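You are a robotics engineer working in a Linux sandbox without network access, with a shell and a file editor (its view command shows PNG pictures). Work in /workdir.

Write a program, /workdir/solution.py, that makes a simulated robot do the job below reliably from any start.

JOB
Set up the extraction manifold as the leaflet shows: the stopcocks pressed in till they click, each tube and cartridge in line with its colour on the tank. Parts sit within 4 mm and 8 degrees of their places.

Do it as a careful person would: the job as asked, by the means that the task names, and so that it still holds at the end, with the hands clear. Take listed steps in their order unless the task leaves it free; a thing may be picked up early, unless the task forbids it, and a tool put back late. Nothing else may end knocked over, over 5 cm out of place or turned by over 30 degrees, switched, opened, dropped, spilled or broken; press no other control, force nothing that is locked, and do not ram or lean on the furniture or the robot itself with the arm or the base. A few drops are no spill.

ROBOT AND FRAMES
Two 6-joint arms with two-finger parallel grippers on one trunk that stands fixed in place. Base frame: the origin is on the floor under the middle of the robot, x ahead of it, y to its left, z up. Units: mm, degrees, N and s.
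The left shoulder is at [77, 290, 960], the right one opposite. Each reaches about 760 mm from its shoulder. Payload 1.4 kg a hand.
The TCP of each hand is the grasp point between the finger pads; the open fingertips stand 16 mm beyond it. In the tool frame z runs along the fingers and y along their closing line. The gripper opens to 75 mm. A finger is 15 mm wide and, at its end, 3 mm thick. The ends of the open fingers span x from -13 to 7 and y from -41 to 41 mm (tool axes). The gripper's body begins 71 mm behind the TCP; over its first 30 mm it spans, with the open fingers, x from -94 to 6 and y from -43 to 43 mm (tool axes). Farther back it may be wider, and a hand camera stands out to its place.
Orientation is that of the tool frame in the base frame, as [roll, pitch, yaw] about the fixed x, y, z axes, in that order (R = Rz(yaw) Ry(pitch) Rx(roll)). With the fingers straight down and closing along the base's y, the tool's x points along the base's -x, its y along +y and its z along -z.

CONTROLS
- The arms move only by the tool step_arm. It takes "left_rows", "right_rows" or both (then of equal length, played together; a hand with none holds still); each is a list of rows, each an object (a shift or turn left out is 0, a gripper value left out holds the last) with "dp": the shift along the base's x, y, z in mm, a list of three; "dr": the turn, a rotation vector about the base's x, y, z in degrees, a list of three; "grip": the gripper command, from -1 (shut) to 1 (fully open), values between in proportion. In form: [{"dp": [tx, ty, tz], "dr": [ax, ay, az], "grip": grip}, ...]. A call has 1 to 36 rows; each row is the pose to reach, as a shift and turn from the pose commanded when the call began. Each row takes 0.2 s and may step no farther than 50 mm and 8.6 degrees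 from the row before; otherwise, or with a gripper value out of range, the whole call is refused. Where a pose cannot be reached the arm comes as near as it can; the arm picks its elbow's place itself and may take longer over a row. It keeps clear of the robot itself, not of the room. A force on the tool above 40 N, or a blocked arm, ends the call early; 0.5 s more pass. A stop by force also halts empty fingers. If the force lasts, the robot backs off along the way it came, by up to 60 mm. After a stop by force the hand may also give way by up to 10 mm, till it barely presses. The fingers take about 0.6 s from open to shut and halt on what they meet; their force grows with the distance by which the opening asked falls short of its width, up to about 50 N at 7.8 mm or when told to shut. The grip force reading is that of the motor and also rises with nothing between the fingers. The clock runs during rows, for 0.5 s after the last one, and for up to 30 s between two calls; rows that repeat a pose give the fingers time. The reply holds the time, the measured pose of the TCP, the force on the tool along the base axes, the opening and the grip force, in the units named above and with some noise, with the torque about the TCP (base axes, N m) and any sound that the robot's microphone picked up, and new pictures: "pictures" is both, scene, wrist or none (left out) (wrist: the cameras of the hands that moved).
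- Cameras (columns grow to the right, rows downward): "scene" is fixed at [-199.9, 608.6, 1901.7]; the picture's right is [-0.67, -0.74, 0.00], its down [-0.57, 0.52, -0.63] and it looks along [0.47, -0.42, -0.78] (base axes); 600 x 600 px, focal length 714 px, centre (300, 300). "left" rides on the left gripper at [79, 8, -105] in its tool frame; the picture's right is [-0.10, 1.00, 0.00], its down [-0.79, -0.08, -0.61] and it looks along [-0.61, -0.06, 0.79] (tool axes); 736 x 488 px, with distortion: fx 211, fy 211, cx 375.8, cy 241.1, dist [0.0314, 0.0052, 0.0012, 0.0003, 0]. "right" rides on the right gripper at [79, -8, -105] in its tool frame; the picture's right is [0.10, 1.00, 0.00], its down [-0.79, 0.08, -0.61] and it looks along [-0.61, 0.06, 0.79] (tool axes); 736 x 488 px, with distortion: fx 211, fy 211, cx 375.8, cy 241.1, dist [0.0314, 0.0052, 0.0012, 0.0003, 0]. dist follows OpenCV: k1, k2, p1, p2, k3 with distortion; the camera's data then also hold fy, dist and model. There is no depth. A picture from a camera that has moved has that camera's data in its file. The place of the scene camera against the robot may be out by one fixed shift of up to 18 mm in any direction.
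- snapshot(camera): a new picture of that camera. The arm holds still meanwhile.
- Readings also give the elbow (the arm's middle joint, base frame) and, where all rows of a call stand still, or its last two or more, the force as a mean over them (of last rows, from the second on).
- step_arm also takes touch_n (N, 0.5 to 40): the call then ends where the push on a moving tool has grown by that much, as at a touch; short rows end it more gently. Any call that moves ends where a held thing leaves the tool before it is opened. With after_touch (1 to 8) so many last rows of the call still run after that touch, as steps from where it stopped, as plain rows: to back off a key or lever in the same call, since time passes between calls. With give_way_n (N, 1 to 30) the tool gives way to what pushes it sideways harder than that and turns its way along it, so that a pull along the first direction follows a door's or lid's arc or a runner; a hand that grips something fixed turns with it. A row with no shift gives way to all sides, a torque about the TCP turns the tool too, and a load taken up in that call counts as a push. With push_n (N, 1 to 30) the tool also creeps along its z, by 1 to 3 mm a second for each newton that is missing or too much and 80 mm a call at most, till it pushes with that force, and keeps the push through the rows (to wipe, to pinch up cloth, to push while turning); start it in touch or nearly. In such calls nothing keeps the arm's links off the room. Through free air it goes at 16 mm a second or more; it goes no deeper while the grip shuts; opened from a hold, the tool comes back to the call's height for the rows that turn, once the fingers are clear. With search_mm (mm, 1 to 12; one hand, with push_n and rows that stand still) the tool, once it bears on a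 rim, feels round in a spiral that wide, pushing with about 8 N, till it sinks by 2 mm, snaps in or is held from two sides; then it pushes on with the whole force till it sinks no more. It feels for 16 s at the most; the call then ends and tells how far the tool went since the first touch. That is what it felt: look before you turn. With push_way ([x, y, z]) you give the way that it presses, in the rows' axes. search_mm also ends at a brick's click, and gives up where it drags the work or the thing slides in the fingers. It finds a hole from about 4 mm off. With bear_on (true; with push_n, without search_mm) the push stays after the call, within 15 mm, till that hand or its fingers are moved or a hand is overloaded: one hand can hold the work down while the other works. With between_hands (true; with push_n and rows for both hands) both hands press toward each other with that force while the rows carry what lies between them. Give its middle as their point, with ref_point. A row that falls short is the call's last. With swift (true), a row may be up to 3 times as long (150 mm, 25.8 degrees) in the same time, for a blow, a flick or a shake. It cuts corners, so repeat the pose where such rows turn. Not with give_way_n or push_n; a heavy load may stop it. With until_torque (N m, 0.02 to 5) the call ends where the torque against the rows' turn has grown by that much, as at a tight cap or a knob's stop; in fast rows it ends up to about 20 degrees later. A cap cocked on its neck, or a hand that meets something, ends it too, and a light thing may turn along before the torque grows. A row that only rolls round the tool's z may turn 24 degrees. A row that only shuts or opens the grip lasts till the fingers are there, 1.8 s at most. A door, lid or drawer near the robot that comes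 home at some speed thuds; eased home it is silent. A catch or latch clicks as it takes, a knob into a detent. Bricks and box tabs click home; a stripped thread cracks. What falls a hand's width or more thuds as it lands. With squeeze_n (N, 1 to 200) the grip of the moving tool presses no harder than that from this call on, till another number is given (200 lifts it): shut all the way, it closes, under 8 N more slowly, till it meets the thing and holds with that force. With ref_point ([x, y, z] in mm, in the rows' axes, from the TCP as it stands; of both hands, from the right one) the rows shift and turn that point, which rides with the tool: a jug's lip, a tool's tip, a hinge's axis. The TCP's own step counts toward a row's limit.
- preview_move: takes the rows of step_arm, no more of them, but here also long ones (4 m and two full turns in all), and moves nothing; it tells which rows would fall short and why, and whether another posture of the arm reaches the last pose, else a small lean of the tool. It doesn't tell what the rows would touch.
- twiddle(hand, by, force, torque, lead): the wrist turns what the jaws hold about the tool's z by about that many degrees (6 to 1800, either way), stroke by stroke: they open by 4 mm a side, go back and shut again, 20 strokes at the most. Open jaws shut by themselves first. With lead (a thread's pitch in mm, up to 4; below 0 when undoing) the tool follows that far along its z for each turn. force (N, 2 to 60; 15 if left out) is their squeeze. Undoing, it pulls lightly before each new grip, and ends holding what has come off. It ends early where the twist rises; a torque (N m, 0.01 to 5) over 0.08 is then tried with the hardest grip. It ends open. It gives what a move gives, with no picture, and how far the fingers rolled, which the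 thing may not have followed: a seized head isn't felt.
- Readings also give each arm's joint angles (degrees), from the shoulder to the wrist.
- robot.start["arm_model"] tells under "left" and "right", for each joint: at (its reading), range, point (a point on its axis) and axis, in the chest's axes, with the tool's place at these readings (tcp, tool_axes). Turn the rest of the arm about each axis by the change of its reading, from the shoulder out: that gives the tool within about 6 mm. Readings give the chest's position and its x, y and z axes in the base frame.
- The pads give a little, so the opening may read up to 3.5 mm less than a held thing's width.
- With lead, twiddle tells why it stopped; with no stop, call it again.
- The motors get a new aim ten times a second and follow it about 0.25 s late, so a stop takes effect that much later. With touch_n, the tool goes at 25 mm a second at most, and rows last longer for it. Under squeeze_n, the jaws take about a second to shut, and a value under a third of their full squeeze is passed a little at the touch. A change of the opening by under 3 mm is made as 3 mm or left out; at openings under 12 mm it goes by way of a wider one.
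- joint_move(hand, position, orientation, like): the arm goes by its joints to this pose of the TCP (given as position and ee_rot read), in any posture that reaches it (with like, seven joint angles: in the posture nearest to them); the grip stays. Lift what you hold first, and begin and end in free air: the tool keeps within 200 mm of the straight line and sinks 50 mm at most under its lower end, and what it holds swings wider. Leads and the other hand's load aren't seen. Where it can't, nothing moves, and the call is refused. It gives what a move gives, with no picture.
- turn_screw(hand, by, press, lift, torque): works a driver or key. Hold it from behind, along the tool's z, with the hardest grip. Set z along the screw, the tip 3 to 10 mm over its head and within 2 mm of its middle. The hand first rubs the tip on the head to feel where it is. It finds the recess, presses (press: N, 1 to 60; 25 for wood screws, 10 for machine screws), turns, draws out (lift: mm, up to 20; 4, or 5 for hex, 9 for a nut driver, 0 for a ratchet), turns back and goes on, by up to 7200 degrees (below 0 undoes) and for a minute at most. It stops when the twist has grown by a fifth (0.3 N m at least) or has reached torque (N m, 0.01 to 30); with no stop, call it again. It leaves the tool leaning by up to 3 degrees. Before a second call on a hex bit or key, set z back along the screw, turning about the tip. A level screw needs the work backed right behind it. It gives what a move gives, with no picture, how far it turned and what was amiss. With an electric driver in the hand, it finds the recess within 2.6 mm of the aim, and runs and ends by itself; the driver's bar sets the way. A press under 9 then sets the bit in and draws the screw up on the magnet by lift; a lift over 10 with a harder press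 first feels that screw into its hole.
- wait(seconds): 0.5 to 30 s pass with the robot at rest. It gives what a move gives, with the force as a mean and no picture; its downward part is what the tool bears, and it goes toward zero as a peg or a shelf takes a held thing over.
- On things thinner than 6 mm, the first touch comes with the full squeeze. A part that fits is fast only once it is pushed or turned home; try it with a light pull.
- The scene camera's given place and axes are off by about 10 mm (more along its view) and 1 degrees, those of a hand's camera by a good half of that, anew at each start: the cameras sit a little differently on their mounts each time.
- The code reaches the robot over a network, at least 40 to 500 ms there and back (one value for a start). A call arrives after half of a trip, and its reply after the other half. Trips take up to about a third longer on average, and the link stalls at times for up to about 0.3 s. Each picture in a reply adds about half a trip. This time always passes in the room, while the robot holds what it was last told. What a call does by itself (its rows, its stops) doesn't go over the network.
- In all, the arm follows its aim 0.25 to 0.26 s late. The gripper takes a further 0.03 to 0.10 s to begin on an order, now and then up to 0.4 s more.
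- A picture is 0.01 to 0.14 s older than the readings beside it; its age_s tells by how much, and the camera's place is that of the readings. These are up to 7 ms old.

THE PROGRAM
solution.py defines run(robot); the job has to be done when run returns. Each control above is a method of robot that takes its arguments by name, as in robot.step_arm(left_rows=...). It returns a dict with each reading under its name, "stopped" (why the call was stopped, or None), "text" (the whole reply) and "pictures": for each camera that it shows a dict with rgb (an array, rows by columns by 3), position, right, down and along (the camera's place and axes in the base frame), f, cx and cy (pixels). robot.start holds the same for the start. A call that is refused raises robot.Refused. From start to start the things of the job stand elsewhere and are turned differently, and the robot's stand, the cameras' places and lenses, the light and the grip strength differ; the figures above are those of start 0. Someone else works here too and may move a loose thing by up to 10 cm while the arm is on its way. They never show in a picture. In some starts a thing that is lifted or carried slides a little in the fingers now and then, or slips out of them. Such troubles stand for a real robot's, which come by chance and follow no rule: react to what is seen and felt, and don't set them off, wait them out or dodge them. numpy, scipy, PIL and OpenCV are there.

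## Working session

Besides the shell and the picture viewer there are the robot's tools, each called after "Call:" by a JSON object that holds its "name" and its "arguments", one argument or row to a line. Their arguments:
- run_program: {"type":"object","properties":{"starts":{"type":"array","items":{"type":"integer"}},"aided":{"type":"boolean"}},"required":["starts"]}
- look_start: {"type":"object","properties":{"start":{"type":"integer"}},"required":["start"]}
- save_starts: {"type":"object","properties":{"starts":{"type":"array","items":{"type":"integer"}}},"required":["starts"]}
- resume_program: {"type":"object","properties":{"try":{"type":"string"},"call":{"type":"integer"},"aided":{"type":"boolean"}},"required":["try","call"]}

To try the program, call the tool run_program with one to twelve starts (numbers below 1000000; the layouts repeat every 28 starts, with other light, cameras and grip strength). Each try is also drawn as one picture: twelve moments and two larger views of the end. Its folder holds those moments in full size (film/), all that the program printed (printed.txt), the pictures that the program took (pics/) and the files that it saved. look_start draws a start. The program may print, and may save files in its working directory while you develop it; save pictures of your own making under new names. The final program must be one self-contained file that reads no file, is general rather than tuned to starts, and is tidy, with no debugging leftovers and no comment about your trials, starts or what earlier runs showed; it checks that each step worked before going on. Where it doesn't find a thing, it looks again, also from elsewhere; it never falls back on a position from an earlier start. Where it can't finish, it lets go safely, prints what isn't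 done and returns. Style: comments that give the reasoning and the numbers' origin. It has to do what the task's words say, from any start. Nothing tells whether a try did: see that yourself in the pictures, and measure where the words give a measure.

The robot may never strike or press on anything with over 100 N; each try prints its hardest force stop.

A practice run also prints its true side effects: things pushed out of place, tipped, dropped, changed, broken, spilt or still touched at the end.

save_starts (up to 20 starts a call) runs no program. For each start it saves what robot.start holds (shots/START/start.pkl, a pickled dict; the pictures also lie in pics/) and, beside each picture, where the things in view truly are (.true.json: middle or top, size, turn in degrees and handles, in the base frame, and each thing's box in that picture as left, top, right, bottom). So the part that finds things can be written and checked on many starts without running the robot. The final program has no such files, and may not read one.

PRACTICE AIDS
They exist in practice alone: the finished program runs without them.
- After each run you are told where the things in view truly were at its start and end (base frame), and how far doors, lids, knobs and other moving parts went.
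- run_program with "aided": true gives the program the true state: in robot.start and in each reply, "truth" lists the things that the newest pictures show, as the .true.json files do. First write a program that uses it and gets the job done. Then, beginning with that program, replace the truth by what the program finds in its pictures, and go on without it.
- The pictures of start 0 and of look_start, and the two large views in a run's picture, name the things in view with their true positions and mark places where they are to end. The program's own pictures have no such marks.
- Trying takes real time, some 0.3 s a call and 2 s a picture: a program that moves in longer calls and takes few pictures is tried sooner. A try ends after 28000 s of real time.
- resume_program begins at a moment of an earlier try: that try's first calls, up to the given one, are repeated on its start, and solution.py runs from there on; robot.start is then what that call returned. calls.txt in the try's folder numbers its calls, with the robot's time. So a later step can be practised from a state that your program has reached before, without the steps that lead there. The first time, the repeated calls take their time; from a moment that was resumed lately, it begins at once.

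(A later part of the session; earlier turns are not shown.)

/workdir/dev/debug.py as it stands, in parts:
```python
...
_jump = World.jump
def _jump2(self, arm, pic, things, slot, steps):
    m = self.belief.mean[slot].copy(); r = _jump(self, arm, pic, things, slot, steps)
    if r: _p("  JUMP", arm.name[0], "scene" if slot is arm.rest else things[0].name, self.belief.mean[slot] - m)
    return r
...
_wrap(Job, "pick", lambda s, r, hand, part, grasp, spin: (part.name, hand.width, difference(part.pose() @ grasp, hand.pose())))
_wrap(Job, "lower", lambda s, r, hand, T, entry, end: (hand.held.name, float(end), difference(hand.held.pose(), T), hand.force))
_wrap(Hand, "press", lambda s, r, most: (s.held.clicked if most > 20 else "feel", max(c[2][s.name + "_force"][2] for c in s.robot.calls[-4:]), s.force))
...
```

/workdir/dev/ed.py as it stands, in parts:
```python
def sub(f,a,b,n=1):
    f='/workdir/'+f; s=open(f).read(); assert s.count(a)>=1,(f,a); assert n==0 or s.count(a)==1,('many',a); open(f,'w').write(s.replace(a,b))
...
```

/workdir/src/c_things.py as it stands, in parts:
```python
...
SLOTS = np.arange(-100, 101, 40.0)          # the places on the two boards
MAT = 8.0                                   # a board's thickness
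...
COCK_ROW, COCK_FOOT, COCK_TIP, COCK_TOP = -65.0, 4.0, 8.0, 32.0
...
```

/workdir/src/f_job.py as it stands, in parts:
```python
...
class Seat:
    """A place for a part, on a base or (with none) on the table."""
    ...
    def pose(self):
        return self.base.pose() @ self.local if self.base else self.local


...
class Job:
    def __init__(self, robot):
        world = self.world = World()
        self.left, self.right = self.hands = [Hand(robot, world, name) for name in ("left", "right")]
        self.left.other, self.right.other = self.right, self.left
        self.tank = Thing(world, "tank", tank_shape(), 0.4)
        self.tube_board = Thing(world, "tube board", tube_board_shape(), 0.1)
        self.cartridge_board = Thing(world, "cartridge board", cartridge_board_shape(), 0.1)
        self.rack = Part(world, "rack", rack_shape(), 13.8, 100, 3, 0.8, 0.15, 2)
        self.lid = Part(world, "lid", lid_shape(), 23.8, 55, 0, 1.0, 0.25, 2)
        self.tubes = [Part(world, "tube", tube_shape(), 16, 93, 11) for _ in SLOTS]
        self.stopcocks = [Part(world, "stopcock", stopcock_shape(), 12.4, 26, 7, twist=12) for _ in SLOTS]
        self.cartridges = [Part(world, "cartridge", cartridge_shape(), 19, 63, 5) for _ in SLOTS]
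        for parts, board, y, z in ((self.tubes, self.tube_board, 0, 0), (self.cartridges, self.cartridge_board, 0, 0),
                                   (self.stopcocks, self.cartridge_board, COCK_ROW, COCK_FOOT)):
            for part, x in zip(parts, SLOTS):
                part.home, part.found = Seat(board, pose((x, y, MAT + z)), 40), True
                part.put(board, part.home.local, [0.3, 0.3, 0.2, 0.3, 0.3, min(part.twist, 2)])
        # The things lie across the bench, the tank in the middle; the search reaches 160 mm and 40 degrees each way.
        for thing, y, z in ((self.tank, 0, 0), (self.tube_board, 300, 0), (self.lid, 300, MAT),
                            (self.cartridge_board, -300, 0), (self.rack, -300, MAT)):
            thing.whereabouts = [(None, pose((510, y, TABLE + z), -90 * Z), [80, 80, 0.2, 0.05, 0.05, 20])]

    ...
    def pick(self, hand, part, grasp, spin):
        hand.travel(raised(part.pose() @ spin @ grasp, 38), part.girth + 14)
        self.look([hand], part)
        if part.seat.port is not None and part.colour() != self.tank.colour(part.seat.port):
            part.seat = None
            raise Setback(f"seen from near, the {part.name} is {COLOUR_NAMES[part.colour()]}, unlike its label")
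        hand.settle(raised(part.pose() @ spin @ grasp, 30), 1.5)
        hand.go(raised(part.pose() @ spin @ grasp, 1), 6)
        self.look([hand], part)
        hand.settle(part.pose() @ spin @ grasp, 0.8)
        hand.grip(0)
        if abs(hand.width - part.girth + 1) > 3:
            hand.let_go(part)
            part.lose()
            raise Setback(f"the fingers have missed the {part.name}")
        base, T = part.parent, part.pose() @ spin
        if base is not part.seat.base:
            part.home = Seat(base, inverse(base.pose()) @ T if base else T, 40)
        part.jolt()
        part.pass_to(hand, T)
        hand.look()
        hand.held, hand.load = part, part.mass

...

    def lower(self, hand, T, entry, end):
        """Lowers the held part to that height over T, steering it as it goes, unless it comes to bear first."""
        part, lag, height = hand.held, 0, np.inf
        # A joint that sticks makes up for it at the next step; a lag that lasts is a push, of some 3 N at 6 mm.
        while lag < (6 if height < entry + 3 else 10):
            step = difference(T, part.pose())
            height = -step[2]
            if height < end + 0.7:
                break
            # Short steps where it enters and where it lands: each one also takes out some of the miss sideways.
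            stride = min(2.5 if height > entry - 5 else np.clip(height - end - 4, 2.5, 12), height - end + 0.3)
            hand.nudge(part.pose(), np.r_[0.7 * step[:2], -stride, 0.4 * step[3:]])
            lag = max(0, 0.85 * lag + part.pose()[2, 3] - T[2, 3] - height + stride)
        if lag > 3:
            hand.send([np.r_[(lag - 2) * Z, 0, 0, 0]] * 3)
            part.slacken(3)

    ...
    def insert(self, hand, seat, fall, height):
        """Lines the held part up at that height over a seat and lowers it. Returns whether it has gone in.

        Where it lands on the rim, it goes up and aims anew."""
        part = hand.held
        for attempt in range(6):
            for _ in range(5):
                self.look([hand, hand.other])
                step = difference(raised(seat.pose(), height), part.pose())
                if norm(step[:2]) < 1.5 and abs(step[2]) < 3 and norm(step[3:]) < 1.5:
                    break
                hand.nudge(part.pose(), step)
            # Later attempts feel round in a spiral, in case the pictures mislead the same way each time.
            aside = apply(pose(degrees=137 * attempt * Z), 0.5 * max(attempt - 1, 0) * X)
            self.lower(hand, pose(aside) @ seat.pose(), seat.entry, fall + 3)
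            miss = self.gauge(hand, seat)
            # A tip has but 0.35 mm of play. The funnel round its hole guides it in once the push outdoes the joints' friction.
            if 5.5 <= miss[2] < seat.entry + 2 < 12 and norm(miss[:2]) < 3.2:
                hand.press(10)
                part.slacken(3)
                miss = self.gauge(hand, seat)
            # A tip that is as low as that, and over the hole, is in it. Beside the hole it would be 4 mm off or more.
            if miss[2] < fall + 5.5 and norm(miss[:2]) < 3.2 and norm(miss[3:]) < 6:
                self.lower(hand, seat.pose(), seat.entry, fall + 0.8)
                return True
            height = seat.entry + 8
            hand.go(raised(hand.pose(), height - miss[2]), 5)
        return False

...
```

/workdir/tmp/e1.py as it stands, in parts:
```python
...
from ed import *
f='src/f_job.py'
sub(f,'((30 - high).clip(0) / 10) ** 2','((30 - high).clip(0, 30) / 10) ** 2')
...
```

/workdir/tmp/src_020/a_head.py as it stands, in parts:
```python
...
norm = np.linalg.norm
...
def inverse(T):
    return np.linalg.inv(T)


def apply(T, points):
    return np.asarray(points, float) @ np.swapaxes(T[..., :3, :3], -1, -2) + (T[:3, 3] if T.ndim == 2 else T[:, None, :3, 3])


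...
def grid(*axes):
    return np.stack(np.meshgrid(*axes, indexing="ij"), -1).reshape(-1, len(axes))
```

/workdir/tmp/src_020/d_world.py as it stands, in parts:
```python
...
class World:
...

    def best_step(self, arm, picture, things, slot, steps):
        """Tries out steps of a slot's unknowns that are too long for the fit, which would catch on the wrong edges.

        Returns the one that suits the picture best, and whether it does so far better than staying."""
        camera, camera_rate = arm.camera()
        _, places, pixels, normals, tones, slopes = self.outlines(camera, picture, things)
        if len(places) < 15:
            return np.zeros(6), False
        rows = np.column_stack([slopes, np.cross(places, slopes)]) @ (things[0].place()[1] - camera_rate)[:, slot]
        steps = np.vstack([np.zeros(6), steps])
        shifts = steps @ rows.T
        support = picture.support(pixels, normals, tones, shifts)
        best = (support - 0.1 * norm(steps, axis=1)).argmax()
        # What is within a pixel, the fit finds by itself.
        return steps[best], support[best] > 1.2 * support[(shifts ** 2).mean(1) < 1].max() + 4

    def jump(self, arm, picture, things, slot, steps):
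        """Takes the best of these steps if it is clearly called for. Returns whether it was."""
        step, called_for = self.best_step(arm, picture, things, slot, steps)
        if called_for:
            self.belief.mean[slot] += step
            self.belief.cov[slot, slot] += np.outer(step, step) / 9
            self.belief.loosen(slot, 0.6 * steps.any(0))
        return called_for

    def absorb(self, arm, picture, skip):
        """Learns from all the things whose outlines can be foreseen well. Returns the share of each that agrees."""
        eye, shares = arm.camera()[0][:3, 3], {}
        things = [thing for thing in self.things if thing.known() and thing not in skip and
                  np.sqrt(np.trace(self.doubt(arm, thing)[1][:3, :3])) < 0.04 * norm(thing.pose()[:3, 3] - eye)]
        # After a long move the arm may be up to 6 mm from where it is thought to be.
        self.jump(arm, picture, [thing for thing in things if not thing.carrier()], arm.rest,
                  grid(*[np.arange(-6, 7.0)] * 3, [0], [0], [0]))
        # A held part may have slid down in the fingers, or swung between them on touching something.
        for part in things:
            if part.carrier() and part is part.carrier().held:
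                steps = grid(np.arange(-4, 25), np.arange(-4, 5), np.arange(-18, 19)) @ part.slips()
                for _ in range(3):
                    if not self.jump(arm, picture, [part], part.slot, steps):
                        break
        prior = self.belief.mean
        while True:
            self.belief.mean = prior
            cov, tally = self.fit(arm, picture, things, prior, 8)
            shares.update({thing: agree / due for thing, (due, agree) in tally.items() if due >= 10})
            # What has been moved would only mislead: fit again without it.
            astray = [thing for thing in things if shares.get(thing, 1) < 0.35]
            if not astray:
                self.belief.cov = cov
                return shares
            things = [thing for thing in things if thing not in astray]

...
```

```bash
cd /workdir/dev; export OMP_NUM_THREADS=1 OPENBLAS_NUM_THREADS=1; python - <<'E'
from ed import *
f='src/d_world.py'
sub(f,'def best_step(self, arm, picture, things, slot, steps):','def best_step(self, arm, picture, things, slot, steps, usual=np.inf):')
sub(f,'''        Returns the one that suits the picture best, and whether it does so far better than staying."""''',
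'''        Returns the one that suits the picture best, the less so the more it exceeds the usual length, and whether
        it does so far better than staying."""''')
sub(f,'''        best = (support - 0.1 * norm(steps, axis=1)).argmax()
''','''        lengths = norm(steps, axis=1)
        best = (support - 0.1 * lengths - (lengths / usual) ** 2).argmax()
''')
sub(f,'def jump(self, arm, picture, things, slot, steps):','def jump(self, arm, picture, things, slot, steps, usual=np.inf):')
sub(f,'self.best_step(arm, picture, things, slot, steps)\n        if called_for','self.best_step(arm, picture, things, slot, steps, usual)\n        if called_for')
sub(f,'''        # After a long move the arm may be up to 6 mm from where it is thought to be.
''','''        # After a long move the arm is some 2 mm, and up to 6 mm, from where it is thought to be.
''')
sub(f,'grid(*[np.arange(-6, 7.0)] * 3, [0], [0], [0]))','grid(*[np.arange(-6, 7.0)] * 3, [0], [0], [0]), 2)')
f='src/f_job.py'
sub(f,'''    def lower(self, hand, T, entry, end):
        """Lowers the held part to that height over T, steering it as it goes, unless it comes to bear first."""''',
'''    def lower(self, hand, T, entry, end, aside=(0, 0)):
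        """Lowers the held part to that height over T, steering it as it goes, unless it comes to bear first.

        Till it has entered, it is aimed aside by so many mm."""''')
sub(f,'''            # Short steps where it enters''','''            if height > entry - 6:
                step[:2] += aside
            # Short steps where it enters''')
sub(f,'''            # Later attempts feel round in a spiral, in case the pictures mislead the same way each time.
            aside = apply(pose(degrees=137 * attempt * Z), 0.5 * max(attempt - 1, 0) * X)
            self.lower(hand, pose(aside) @ seat.pose(), seat.entry, fall + 3)
''','''            # Later attempts feel round in a spiral, in case the pictures mislead the same way each time. It widens to
            # 2 mm for a tip and to 6 mm for the rack or the lid, half as much again as what takes them forgives.
            aside = apply(pose(degrees=137 * attempt * Z), max(attempt - 1, 0) * (0.5 if part.small else 1.5) * X)
            self.lower(hand, seat.pose(), seat.entry, fall + 3, aside[:2])
''')
sub(f,'''        for parts, board, y, z in ((self.tubes, self.tube_board, 0, 0), (self.cartridges, self.cartridge_board, 0, 0),
                                   (self.stopcocks, self.cartridge_board, COCK_ROW, COCK_FOOT)):
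            for part, x in zip(parts, SLOTS):
                part.home, part.found = Seat(board, pose((x, y, MAT + z)), 40), True
''','''        for parts, board, y, z, entry in ((self.tubes, self.tube_board, 0, 0, 40),
                                          (self.cartridges, self.cartridge_board, 0, 0, 36),
                                          (self.stopcocks, self.cartridge_board, COCK_ROW, COCK_FOOT, COCK_TIP)):
            for part, x in zip(parts, SLOTS):
                part.home, part.found = Seat(board, pose((x, y, MAT + z)), entry), True
''')
sub(f,'part.home = Seat(base, inverse(base.pose()) @ T if base else T, 40)','part.home = Seat(base, inverse(base.pose()) @ T, part.home.entry) if base else Seat(None, T, 10)')
sub('dev/debug.py','def _jump2(self, arm, pic, things, slot, steps):','def _jump2(self, arm, pic, things, slot, steps, *a):')
sub('dev/debug.py','_jump(self, arm, pic, things, slot, steps)','_jump(self, arm, pic, things, slot, steps, *a)')
sub('dev/debug.py','lambda s, r, hand, T, entry, end:','lambda s, r, hand, T, entry, end, *a:')
E
grep -n "withdraw" ../src/*.py; python t19.py 2 4 9 12 16 25 | cut -c1-230
```

```text
 2 rR120,45 r3 s-1 f3 | t5L30,45 r3 s42 | t2L80,40 r5 s48 | t1L100,40 r2 s94 | s0L60,30 r6 s43 | s1L70,40 r6 s39 | s4R110,55 r5 s31 | s5R100,40 r6 s43 | c5R140,70 r7 s37 | c2R150,70 r5 s49 | c3R150,65 r5 s49 
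 4 rR100,40 r6 s38 | t5L0,55 r7 s43 | t2L40,40 r6 s50 f6 | t1L0,30 r5 s49/12 f12 | s0R110,45 r6 s42 | s1R100,45 r6 s51 | s2R100,40 r6 s47 | s5R90,30 r6 s52 | c2R120,50 r7 s42 | c5R160,55 r7 s38 | c0R160,55 r7 s46 
 9 rR160,50 r4 s37 f3 | t5L80,40 r2 s60 | t2L80,35 r7 s46 | t1L100,40 r2 s82 | s0L60,35 r6 s41 | s1R130,60 r5 s44 | s2R120,55 r4 s40 | s5R120,30 r6 s43 | c5R150,70 r7 s44 | c2R160,65 r7 s47 | c3R160,60 r7 s51 
12 rR100,55 r2 s26 f3 | t5L30,45 r3 s42 | t2L80,40 r5 s44 | t1L100,40 r2 s95 | s0L60,30 r6 s45 | s1L70,40 r6 s39 | s5R110,55 r5 s37 | s4R100,40 r6 s45 | c5R130,70 r7 s42 | c2R150,70 r5 s51 | c3R150,65 r5 s50 
16 rR90,50 r4 s30 f3 | t2L0,55 r7 s40 | t5L40,40 r6 s41 f6 | t1L10,25 r4 s55 f12 | s0L40,35 r6 s50 | s1R110,50 r7 s39 | s2R100,50 r7 s47 | s5R80,45 r6 s52 | c2R120,60 r7 s45 | c5R100,60 r3 s52 | c3R100,60 r3 s64 
25 rR100,50 r3 s34 f3 | t5L20,40 r4 s36/11 | t2L70,35 r6 s48 | t1L100,40 r2 s88 | s0L60,35 r6 s41 | s2R120,55 r7 s53 | s3R110,50 r5 s45 | s5R100,35 r6 s49 | c5R130,65 r7 s53 | c2R160,65 r7 s45 | c3R160,60 r7 s41 
57s
```

```bash
cd /workdir && ls && cat mk.sh && wc -l src/*.py && cat src/a_head.py src/b_shape.py
```

```text
__pycache__
dev
mk.sh
pics
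runs
shots
solution.py
src
start0
tmp
#!/bin/sh
cd /workdir; cat src/*.py > solution.py; for f in "$@"; do cat dev/$f.py >> solution.py; done; python -m py_compile solution.py && wc -l solution.py
   78 src/a_head.py
  205 src/b_shape.py
  149 src/c_things.py
  440 src/d_world.py
  186 src/e_hand.py
  454 src/f_job.py
 1512 total
import cv2
import numpy as np
from scipy.linalg import block_diag
from scipy.ndimage import grey_dilation
from scipy.spatial import ConvexHull
from scipy.spatial.transform import Rotation

X, Y, Z = np.eye(3)
norm = np.linalg.norm


class Setback(Exception):
    """A step has gone wrong. Looking again and trying anew may mend it."""


# ---------------------------------------------------------------- poses

def pose(position=(0, 0, 0), degrees=(0, 0, 0)):
    """The matrix of a position and a rotation vector, or a stack of them."""
    shape = np.shape(degrees)
    T = np.zeros(np.broadcast_shapes(np.shape(position), shape)[:-1] + (4, 4))
    T[..., :3, :3] = Rotation.from_rotvec(np.radians(degrees).reshape(-1, 3)).as_matrix().reshape(shape + (3,))
    T[..., :3, 3], T[..., 3, 3] = position, 1
    return T


def frame(position, axes):
    """The pose whose axes are the given columns, squared up."""
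    return pose(position, Rotation.from_matrix(axes).as_rotvec(degrees=True))


def turn_of(T):
    return Rotation.from_matrix(T[..., :3, :3]).as_rotvec(degrees=True)


def inverse(T):
    return np.linalg.inv(T)


def apply(T, points):
    return np.asarray(points, float) @ np.swapaxes(T[..., :3, :3], -1, -2) + (T[:3, 3] if T.ndim == 2 else T[:, None, :3, 3])


def difference(T, start):
    """The shift and the turn, both in the base's axes, that lead from start to T."""
    return np.concatenate([T[..., :3, 3] - start[..., :3, 3], turn_of(T @ inverse(start))], -1)


def moved(T, step):
    """T after a shift and a turn about its own origin, both in the base's axes; or after each of many."""
    step = np.asarray(step, float)
    return pose(T[..., :3, 3] + step[..., :3], step[..., 3:]) @ pose(-T[..., :3, 3]) @ T


def raised(T, height):
    return pose(np.multiply.outer(height, Z)) @ T


def heading_of(v):
    return np.degrees(np.arctan2(v[..., 1], v[..., 0]))


def unit(v):
    return v / (norm(v, axis=-1, keepdims=True) + 1e-12)


def twists(position, axes):
    """What a mm along each axis and a degree about each do: columns of (speed at the origin, spin)."""
    (x, y, z), columns = position, np.zeros((6, 6))
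    columns[:3, :3], columns[3:, 3:] = axes[:3, :3], np.radians(axes[:3, :3])
    columns[:3, 3:] = [[0, -z, y], [z, 0, -x], [-y, x, 0]] @ columns[3:, 3:]
    return columns


def grid(*axes):
    return np.stack(np.meshgrid(*axes, indexing="ij"), -1).reshape(-1, len(axes))


# ---------------------------------------------------------------- shapes

# How the inside of an edge compares with what lies beyond it in a picture.
LIGHT, DARK, VIVID, ANY = range(4)
# What a spot on a thing looks like. COLOURED is any of the first three.
BLUE, GREEN, YELLOW, RED, COLOURED, WHITE, BLACK = range(7)
COLOUR_NAMES = ["blue", "green", "yellow"]


class Shape:
    """A thing as edges to measure, marks to find it by, and convex solids that hide and obstruct."""

    def __init__(self, spacing=4.1):
        self.spacing = spacing
        self.edges = np.zeros((0, 16))   # place, tangent, outward, seen face, hidden face, tone
        self.flanks = np.zeros((0, 5))   # point of an upright cylinder's axis, radius, tone
        self.marks = []                  # place, look, and 1 if the place has that look or -1 if it lacks it
        self.solids = []                 # hull, planes, whether opaque

    def mark(self, xs, ys, z, look, sign=1):
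        self.marks += [(np.array([x, y, z], float), look, sign) for x in xs for y in ys]

    def edge(self, place, tangent, outward, seen, hidden, tone):
        columns = [np.broadcast_to(v, place.shape) for v in (place, tangent, outward, seen, hidden)]
        self.edges = np.vstack([self.edges, np.column_stack(columns + [np.full(len(place), tone)])])

    def solid(self, corners, opaque=True):
        hull = ConvexHull(np.array(corners, float))
        self.solids.append((hull, np.unique(hull.equations.round(6), axis=0), opaque))

    def line(self, a, b, outward, seen, hidden, tone, trim=1.5):
        a, b = np.array(a, float), np.array(b, float)
        length = norm(b - a)
        if length > 2 * trim:
            along = np.linspace(trim, length - trim, int(length / self.spacing) + 2)
            self.edge(a + np.outer(along, unit(b - a)), unit(b - a), outward, seen, hidden, tone)

    def spokes(self, radius, axes=(X, Y)):
        angles = np.linspace(0, 2 * np.pi, max(12, int(7 * radius / self.spacing)), endpoint=False)
        return np.outer(np.cos(angles), axes[0]) + np.outer(np.sin(angles), axes[1])

    def box(self, x, y, z, tone=None, trim=6.0, opaque=True, foot=True):
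        """Of a box only the outline counts: the edges between a seen and a hidden face, short of round corners.

        Without foot, the lower edges are left out: what stands on a surface meets it in its own shadow."""
        spans = np.array([x, y, z], float)
        self.solid(grid(*spans), opaque)
        for k in range(3 if tone is not None else 0):
            i, j = (k + 1) % 3, (k + 2) % 3
            for high_i, high_j in np.ndindex(2, 2):
                ends = np.zeros((2, 3))
                ends[:, k], ends[:, i], ends[:, j] = spans[k], spans[i, high_i], spans[j, high_j]
                one, other = np.eye(3)[i] * (2 * high_i - 1), np.eye(3)[j] * (2 * high_j - 1)
                if trim < 2 or k < 2 and (foot or ends[0, 2] == z[1]):
                    self.line(*ends, one + other, one, other, tone, trim)
                    self.line(*ends, one + other, other, one, tone, trim)

    def cylinder(self, z, radius, tone=None, rims="", x=0, y=0, opaque=True):
        """An upright cylinder. Rims: t, b the outline of its top and bottom; n the top's near arc."""
        axis, out = np.array([x, y, 0.0]), self.spokes(radius)
        self.solid([axis + h * Z + radius * spoke for spoke in self.spokes(0) for h in z], opaque)
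        if tone is None:
            return
        low, high = (axis + h * Z + radius * out for h in z)
        along = np.cross(Z, out)
        if "t" in rims:
            self.edge(high, along, out + Z, Z, out, tone)
        if "n" in rims:
            self.edge(high, along, Z, out, -out, tone)
        if "b" in rims:
            self.edge(low, along, -Z, out, -out, tone)
        heights = np.linspace(z[0] + 1.5, z[1] - 1.5, int((z[1] - z[0]) / self.spacing * 1.5) + 1)
        self.flanks = np.vstack([self.flanks, [(x, y, h, radius, tone) for h in heights]])

    def disc(self, centre, radius, tone, axes=(X, Y)):
        out, face = self.spokes(radius, axes), np.cross(*axes)
        self.edge(np.array(centre) + radius * out, np.cross(face, out), out, face, -face, tone)

    def outline(self, eye):
        """The edge points that face the eye, as rows of place, tangent, outward direction and tone."""
        sight = unit(eye - self.edges[:, :3])
        facing = ((self.edges[:, 9:12] * sight).sum(1) > 0.2) & ((self.edges[:, 12:15] * sight).sum(1) < 0)
        rows = [self.edges[facing][:, np.r_[:9, 15]]]
        axis, radius, tone = np.split(self.flanks, [3, 4], axis=1)
        level = (eye - axis) * (1, 1, 0)
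        near = np.minimum(radius / (norm(level, axis=1, keepdims=True) + 1e-9), 0.99)
        for sign in (1, -1):
            side = near * unit(level) + sign * np.sqrt(1 - near ** 2) * np.cross(Z, unit(level))
            rows.append(np.hstack([axis + radius * side, np.broadcast_to(Z, side.shape), side, tone]))
        return np.vstack(rows)

    def hides(self, eye, points, margins):
        """Which points lie behind a solid, seen from the eye, with the solids grown by each point's margin."""
        hidden = np.zeros(len(points), bool)
        rays = (points - eye).T
        for _, planes, opaque in self.solids:
            if opaque:
                rate = planes[:, :3] @ rays + 1e-9
                cross = (margins - (planes[:, :3] @ eye + planes[:, 3])[:, None]) / rate
                hidden |= np.where(rate < 0, cross, 0).max(0) < np.where(rate > 0, cross, 1).min(0).clip(max=1)
        return hidden

    def skin(self, spacing):
        """Points all over the solids, about that far apart."""
        points = []
        for hull, _, _ in self.solids:
            for corners in hull.points[hull.simplices]:
                n = int(norm(corners - np.roll(corners, 1, 0), axis=1).max() / spacing) + 1
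                points += [np.array([i, j, n - i - j]) / n @ corners for i in range(n + 1) for j in range(n + 1 - i)]
        points = np.array(points)
        return points[np.unique((points / spacing * (1.3, 4, 1.3)).round(), axis=0, return_index=True)[1]]

    def distance(self, points, enough):
        """How far each point is outside the solids, or at least `enough`."""
        nearest = np.full(len(points), float(enough))
        for hull, planes, _ in self.solids:
            near = ((points > hull.min_bound - enough) & (points < hull.max_bound + enough)).all(1)
            to_faces = (points[near] @ planes[:, :3].T + planes[:, 3]).max(1)
            nearest[near] = np.minimum(nearest[near], to_faces)
        return nearest


# ---------------------------------------------------------------- pictures

class Picture:
    GREY = np.array([125, 130, 131], np.float32)    # the table's colour in a picture in which white has no cast

    def __init__(self, data):
        self.rgb = np.array(data["rgb"], np.float32)
        self.size = np.array(self.rgb.shape[1::-1])
        self.focus = np.array([data["f"], data.get("fy", data["f"])])
        self.middle = np.array([data["cx"], data["cy"]])
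        self.distortion = data.get("dist", np.zeros(5))
        self.looks = None

    def pixels(self, points):
        """Pixels of points in the camera's frame, by OpenCV's lens model."""
        depth = np.maximum(points[..., 2], 1.0)
        x, y = points[..., 0] / depth, points[..., 1] / depth
        k1, k2, p1, p2, k3 = self.distortion
        r = x * x + y * y
        gain = 1 + r * (k1 + r * (k2 + r * k3))
        bent = np.stack([x * gain + 2 * p1 * x * y + p2 * (r + 2 * x * x),
                         y * gain + 2 * p2 * x * y + p1 * (r + 2 * y * y)], -1)
        return np.clip(bent * self.focus + self.middle, -1e4, 1e4)

    def shows(self, pixels, margin=6):
        return ((pixels > margin) & (pixels < self.size - 1 - margin)).all(-1)

    def sample(self, pixels):
        """Colours at an array of rows by columns of pixels."""
        return cv2.remap(self.rgb, pixels.astype(np.float32), None, cv2.INTER_CUBIC, borderMode=cv2.BORDER_REPLICATE)

    def classify(self, grey):
        """Evens out exposure and cast by the table's grey, and notes how much each pixel has each look, from 0 to 1."""
        self.rgb *= self.GREY / grey
        red, green, blue = np.moveaxis(self.rgb / self.GREY, 2, 0)
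        high, low = np.maximum(np.maximum(red, green), blue), np.minimum(np.minimum(red, green), blue)
        leads = [blue - np.maximum(red, green), green - np.maximum(red, blue),
                 np.minimum(red, green) - blue - 1.2 * np.abs(red - green) + 0.3 * np.maximum(red - green, 0),
                 red - 1.3 * np.maximum(green, blue)]
        hues = [np.clip((lead / (high + 0.15) - 0.1) / 0.12, 0, 1) for lead in leads]
        # White parts are about twice as bright as the table, the black ones half as bright.
        self.looks = np.array(hues + [np.maximum.reduce(hues[:3]), np.clip((low - 1.25) / 0.3, 0, 1),
                                      np.clip((0.8 - high) / 0.2, 0, 1)], np.float32)

    def trace(self, pixels, normals, tones, reach):
        """Walks along each normal in half pixels. Returns the steps and, at each, the picture's slope, the contrast
        of an edge of the wanted tone (0 for none), and whether the inside is the lighter side."""
        steps = np.arange(-reach - 3, reach + 3.1, 0.5)
        line = pixels[:, None] + steps[:, None] * normals[:, None]
        beside = normals[:, None, ::-1] * (1, -1)
        profile = sum(self.sample(line + k * beside) for k in (-1, 0, 1)) / 3
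        slope = norm(profile[:, 4:-2] - profile[:, 2:-4], axis=2)
        inside, outside = profile[:, :-6], profile[:, 6:]
        lighter = inside.mean(2) - outside.mean(2)
        # Burnt-out white would take on a tint from the evening out.
        richer = np.ptp(inside.clip(max=220), axis=2) - np.ptp(outside.clip(max=220), axis=2)
        contrast = np.choose(tones[:, None], [lighter, -lighter, np.where(richer > 17, richer, 0), np.abs(lighter)])
        peak = np.zeros(slope.shape, bool)
        peak[:, 1:-1] = (slope[:, 1:-1] > slope[:, :-2]) & (slope[:, 1:-1] >= slope[:, 2:])
        # A step of 10 grey levels stands clear of the grain; one of 60 is as good as any.
        return steps[3:-3], slope, peak * (contrast > 10) * np.minimum(contrast, 60), np.sign(lighter)

    def find_edges(self, pixels, normals, tones, spread):
        """For each expected edge point: how far along its normal the picture has it (NaN for nowhere), and
        whether it is lighter inside. Spread is how far off the expectation may be, in pixels."""
        steps, slope, contrast, lighter = self.trace(pixels, normals, tones, min(2.5 * spread.max(), 40))
        score = contrast * np.exp(-0.5 * (steps / spread[:, None]) ** 2)
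        rows, best = np.arange(len(pixels)), np.clip(score.argmax(1), 1, len(steps) - 2)
        before, at, after = (slope[rows, best + k] for k in (-1, 0, 1))
        offset = steps[best] + 0.25 * (before - after) / np.minimum(before - 2 * at + after, -1e-6)
        found = (score[rows, best] > 0) & (np.abs(steps[best]) < 2.5 * spread)
        return np.where(found, offset, np.nan), lighter[rows, best]

    def support(self, pixels, normals, tones, shifts):
        """For each row of shifts along the normals, how well the edge points would then lie on the picture's edges.

        An edge counts for more where it is the only one far and wide, as the borders of a coloured band are."""
        steps, _, contrast, _ = self.trace(pixels, normals, tones, 40)
        near = grey_dilation(np.minimum(contrast / 40, 1), structure=-(np.arange(-5, 6)[None] / 5) ** 2)
        evidence = np.log1p(near / (0.1 + near.mean(1, keepdims=True)))
        columns = np.clip(2 * (shifts - steps[0]) + 0.5, 0, len(steps) - 1).astype(int)
        return evidence[np.arange(len(pixels)), columns].sum(1)
```

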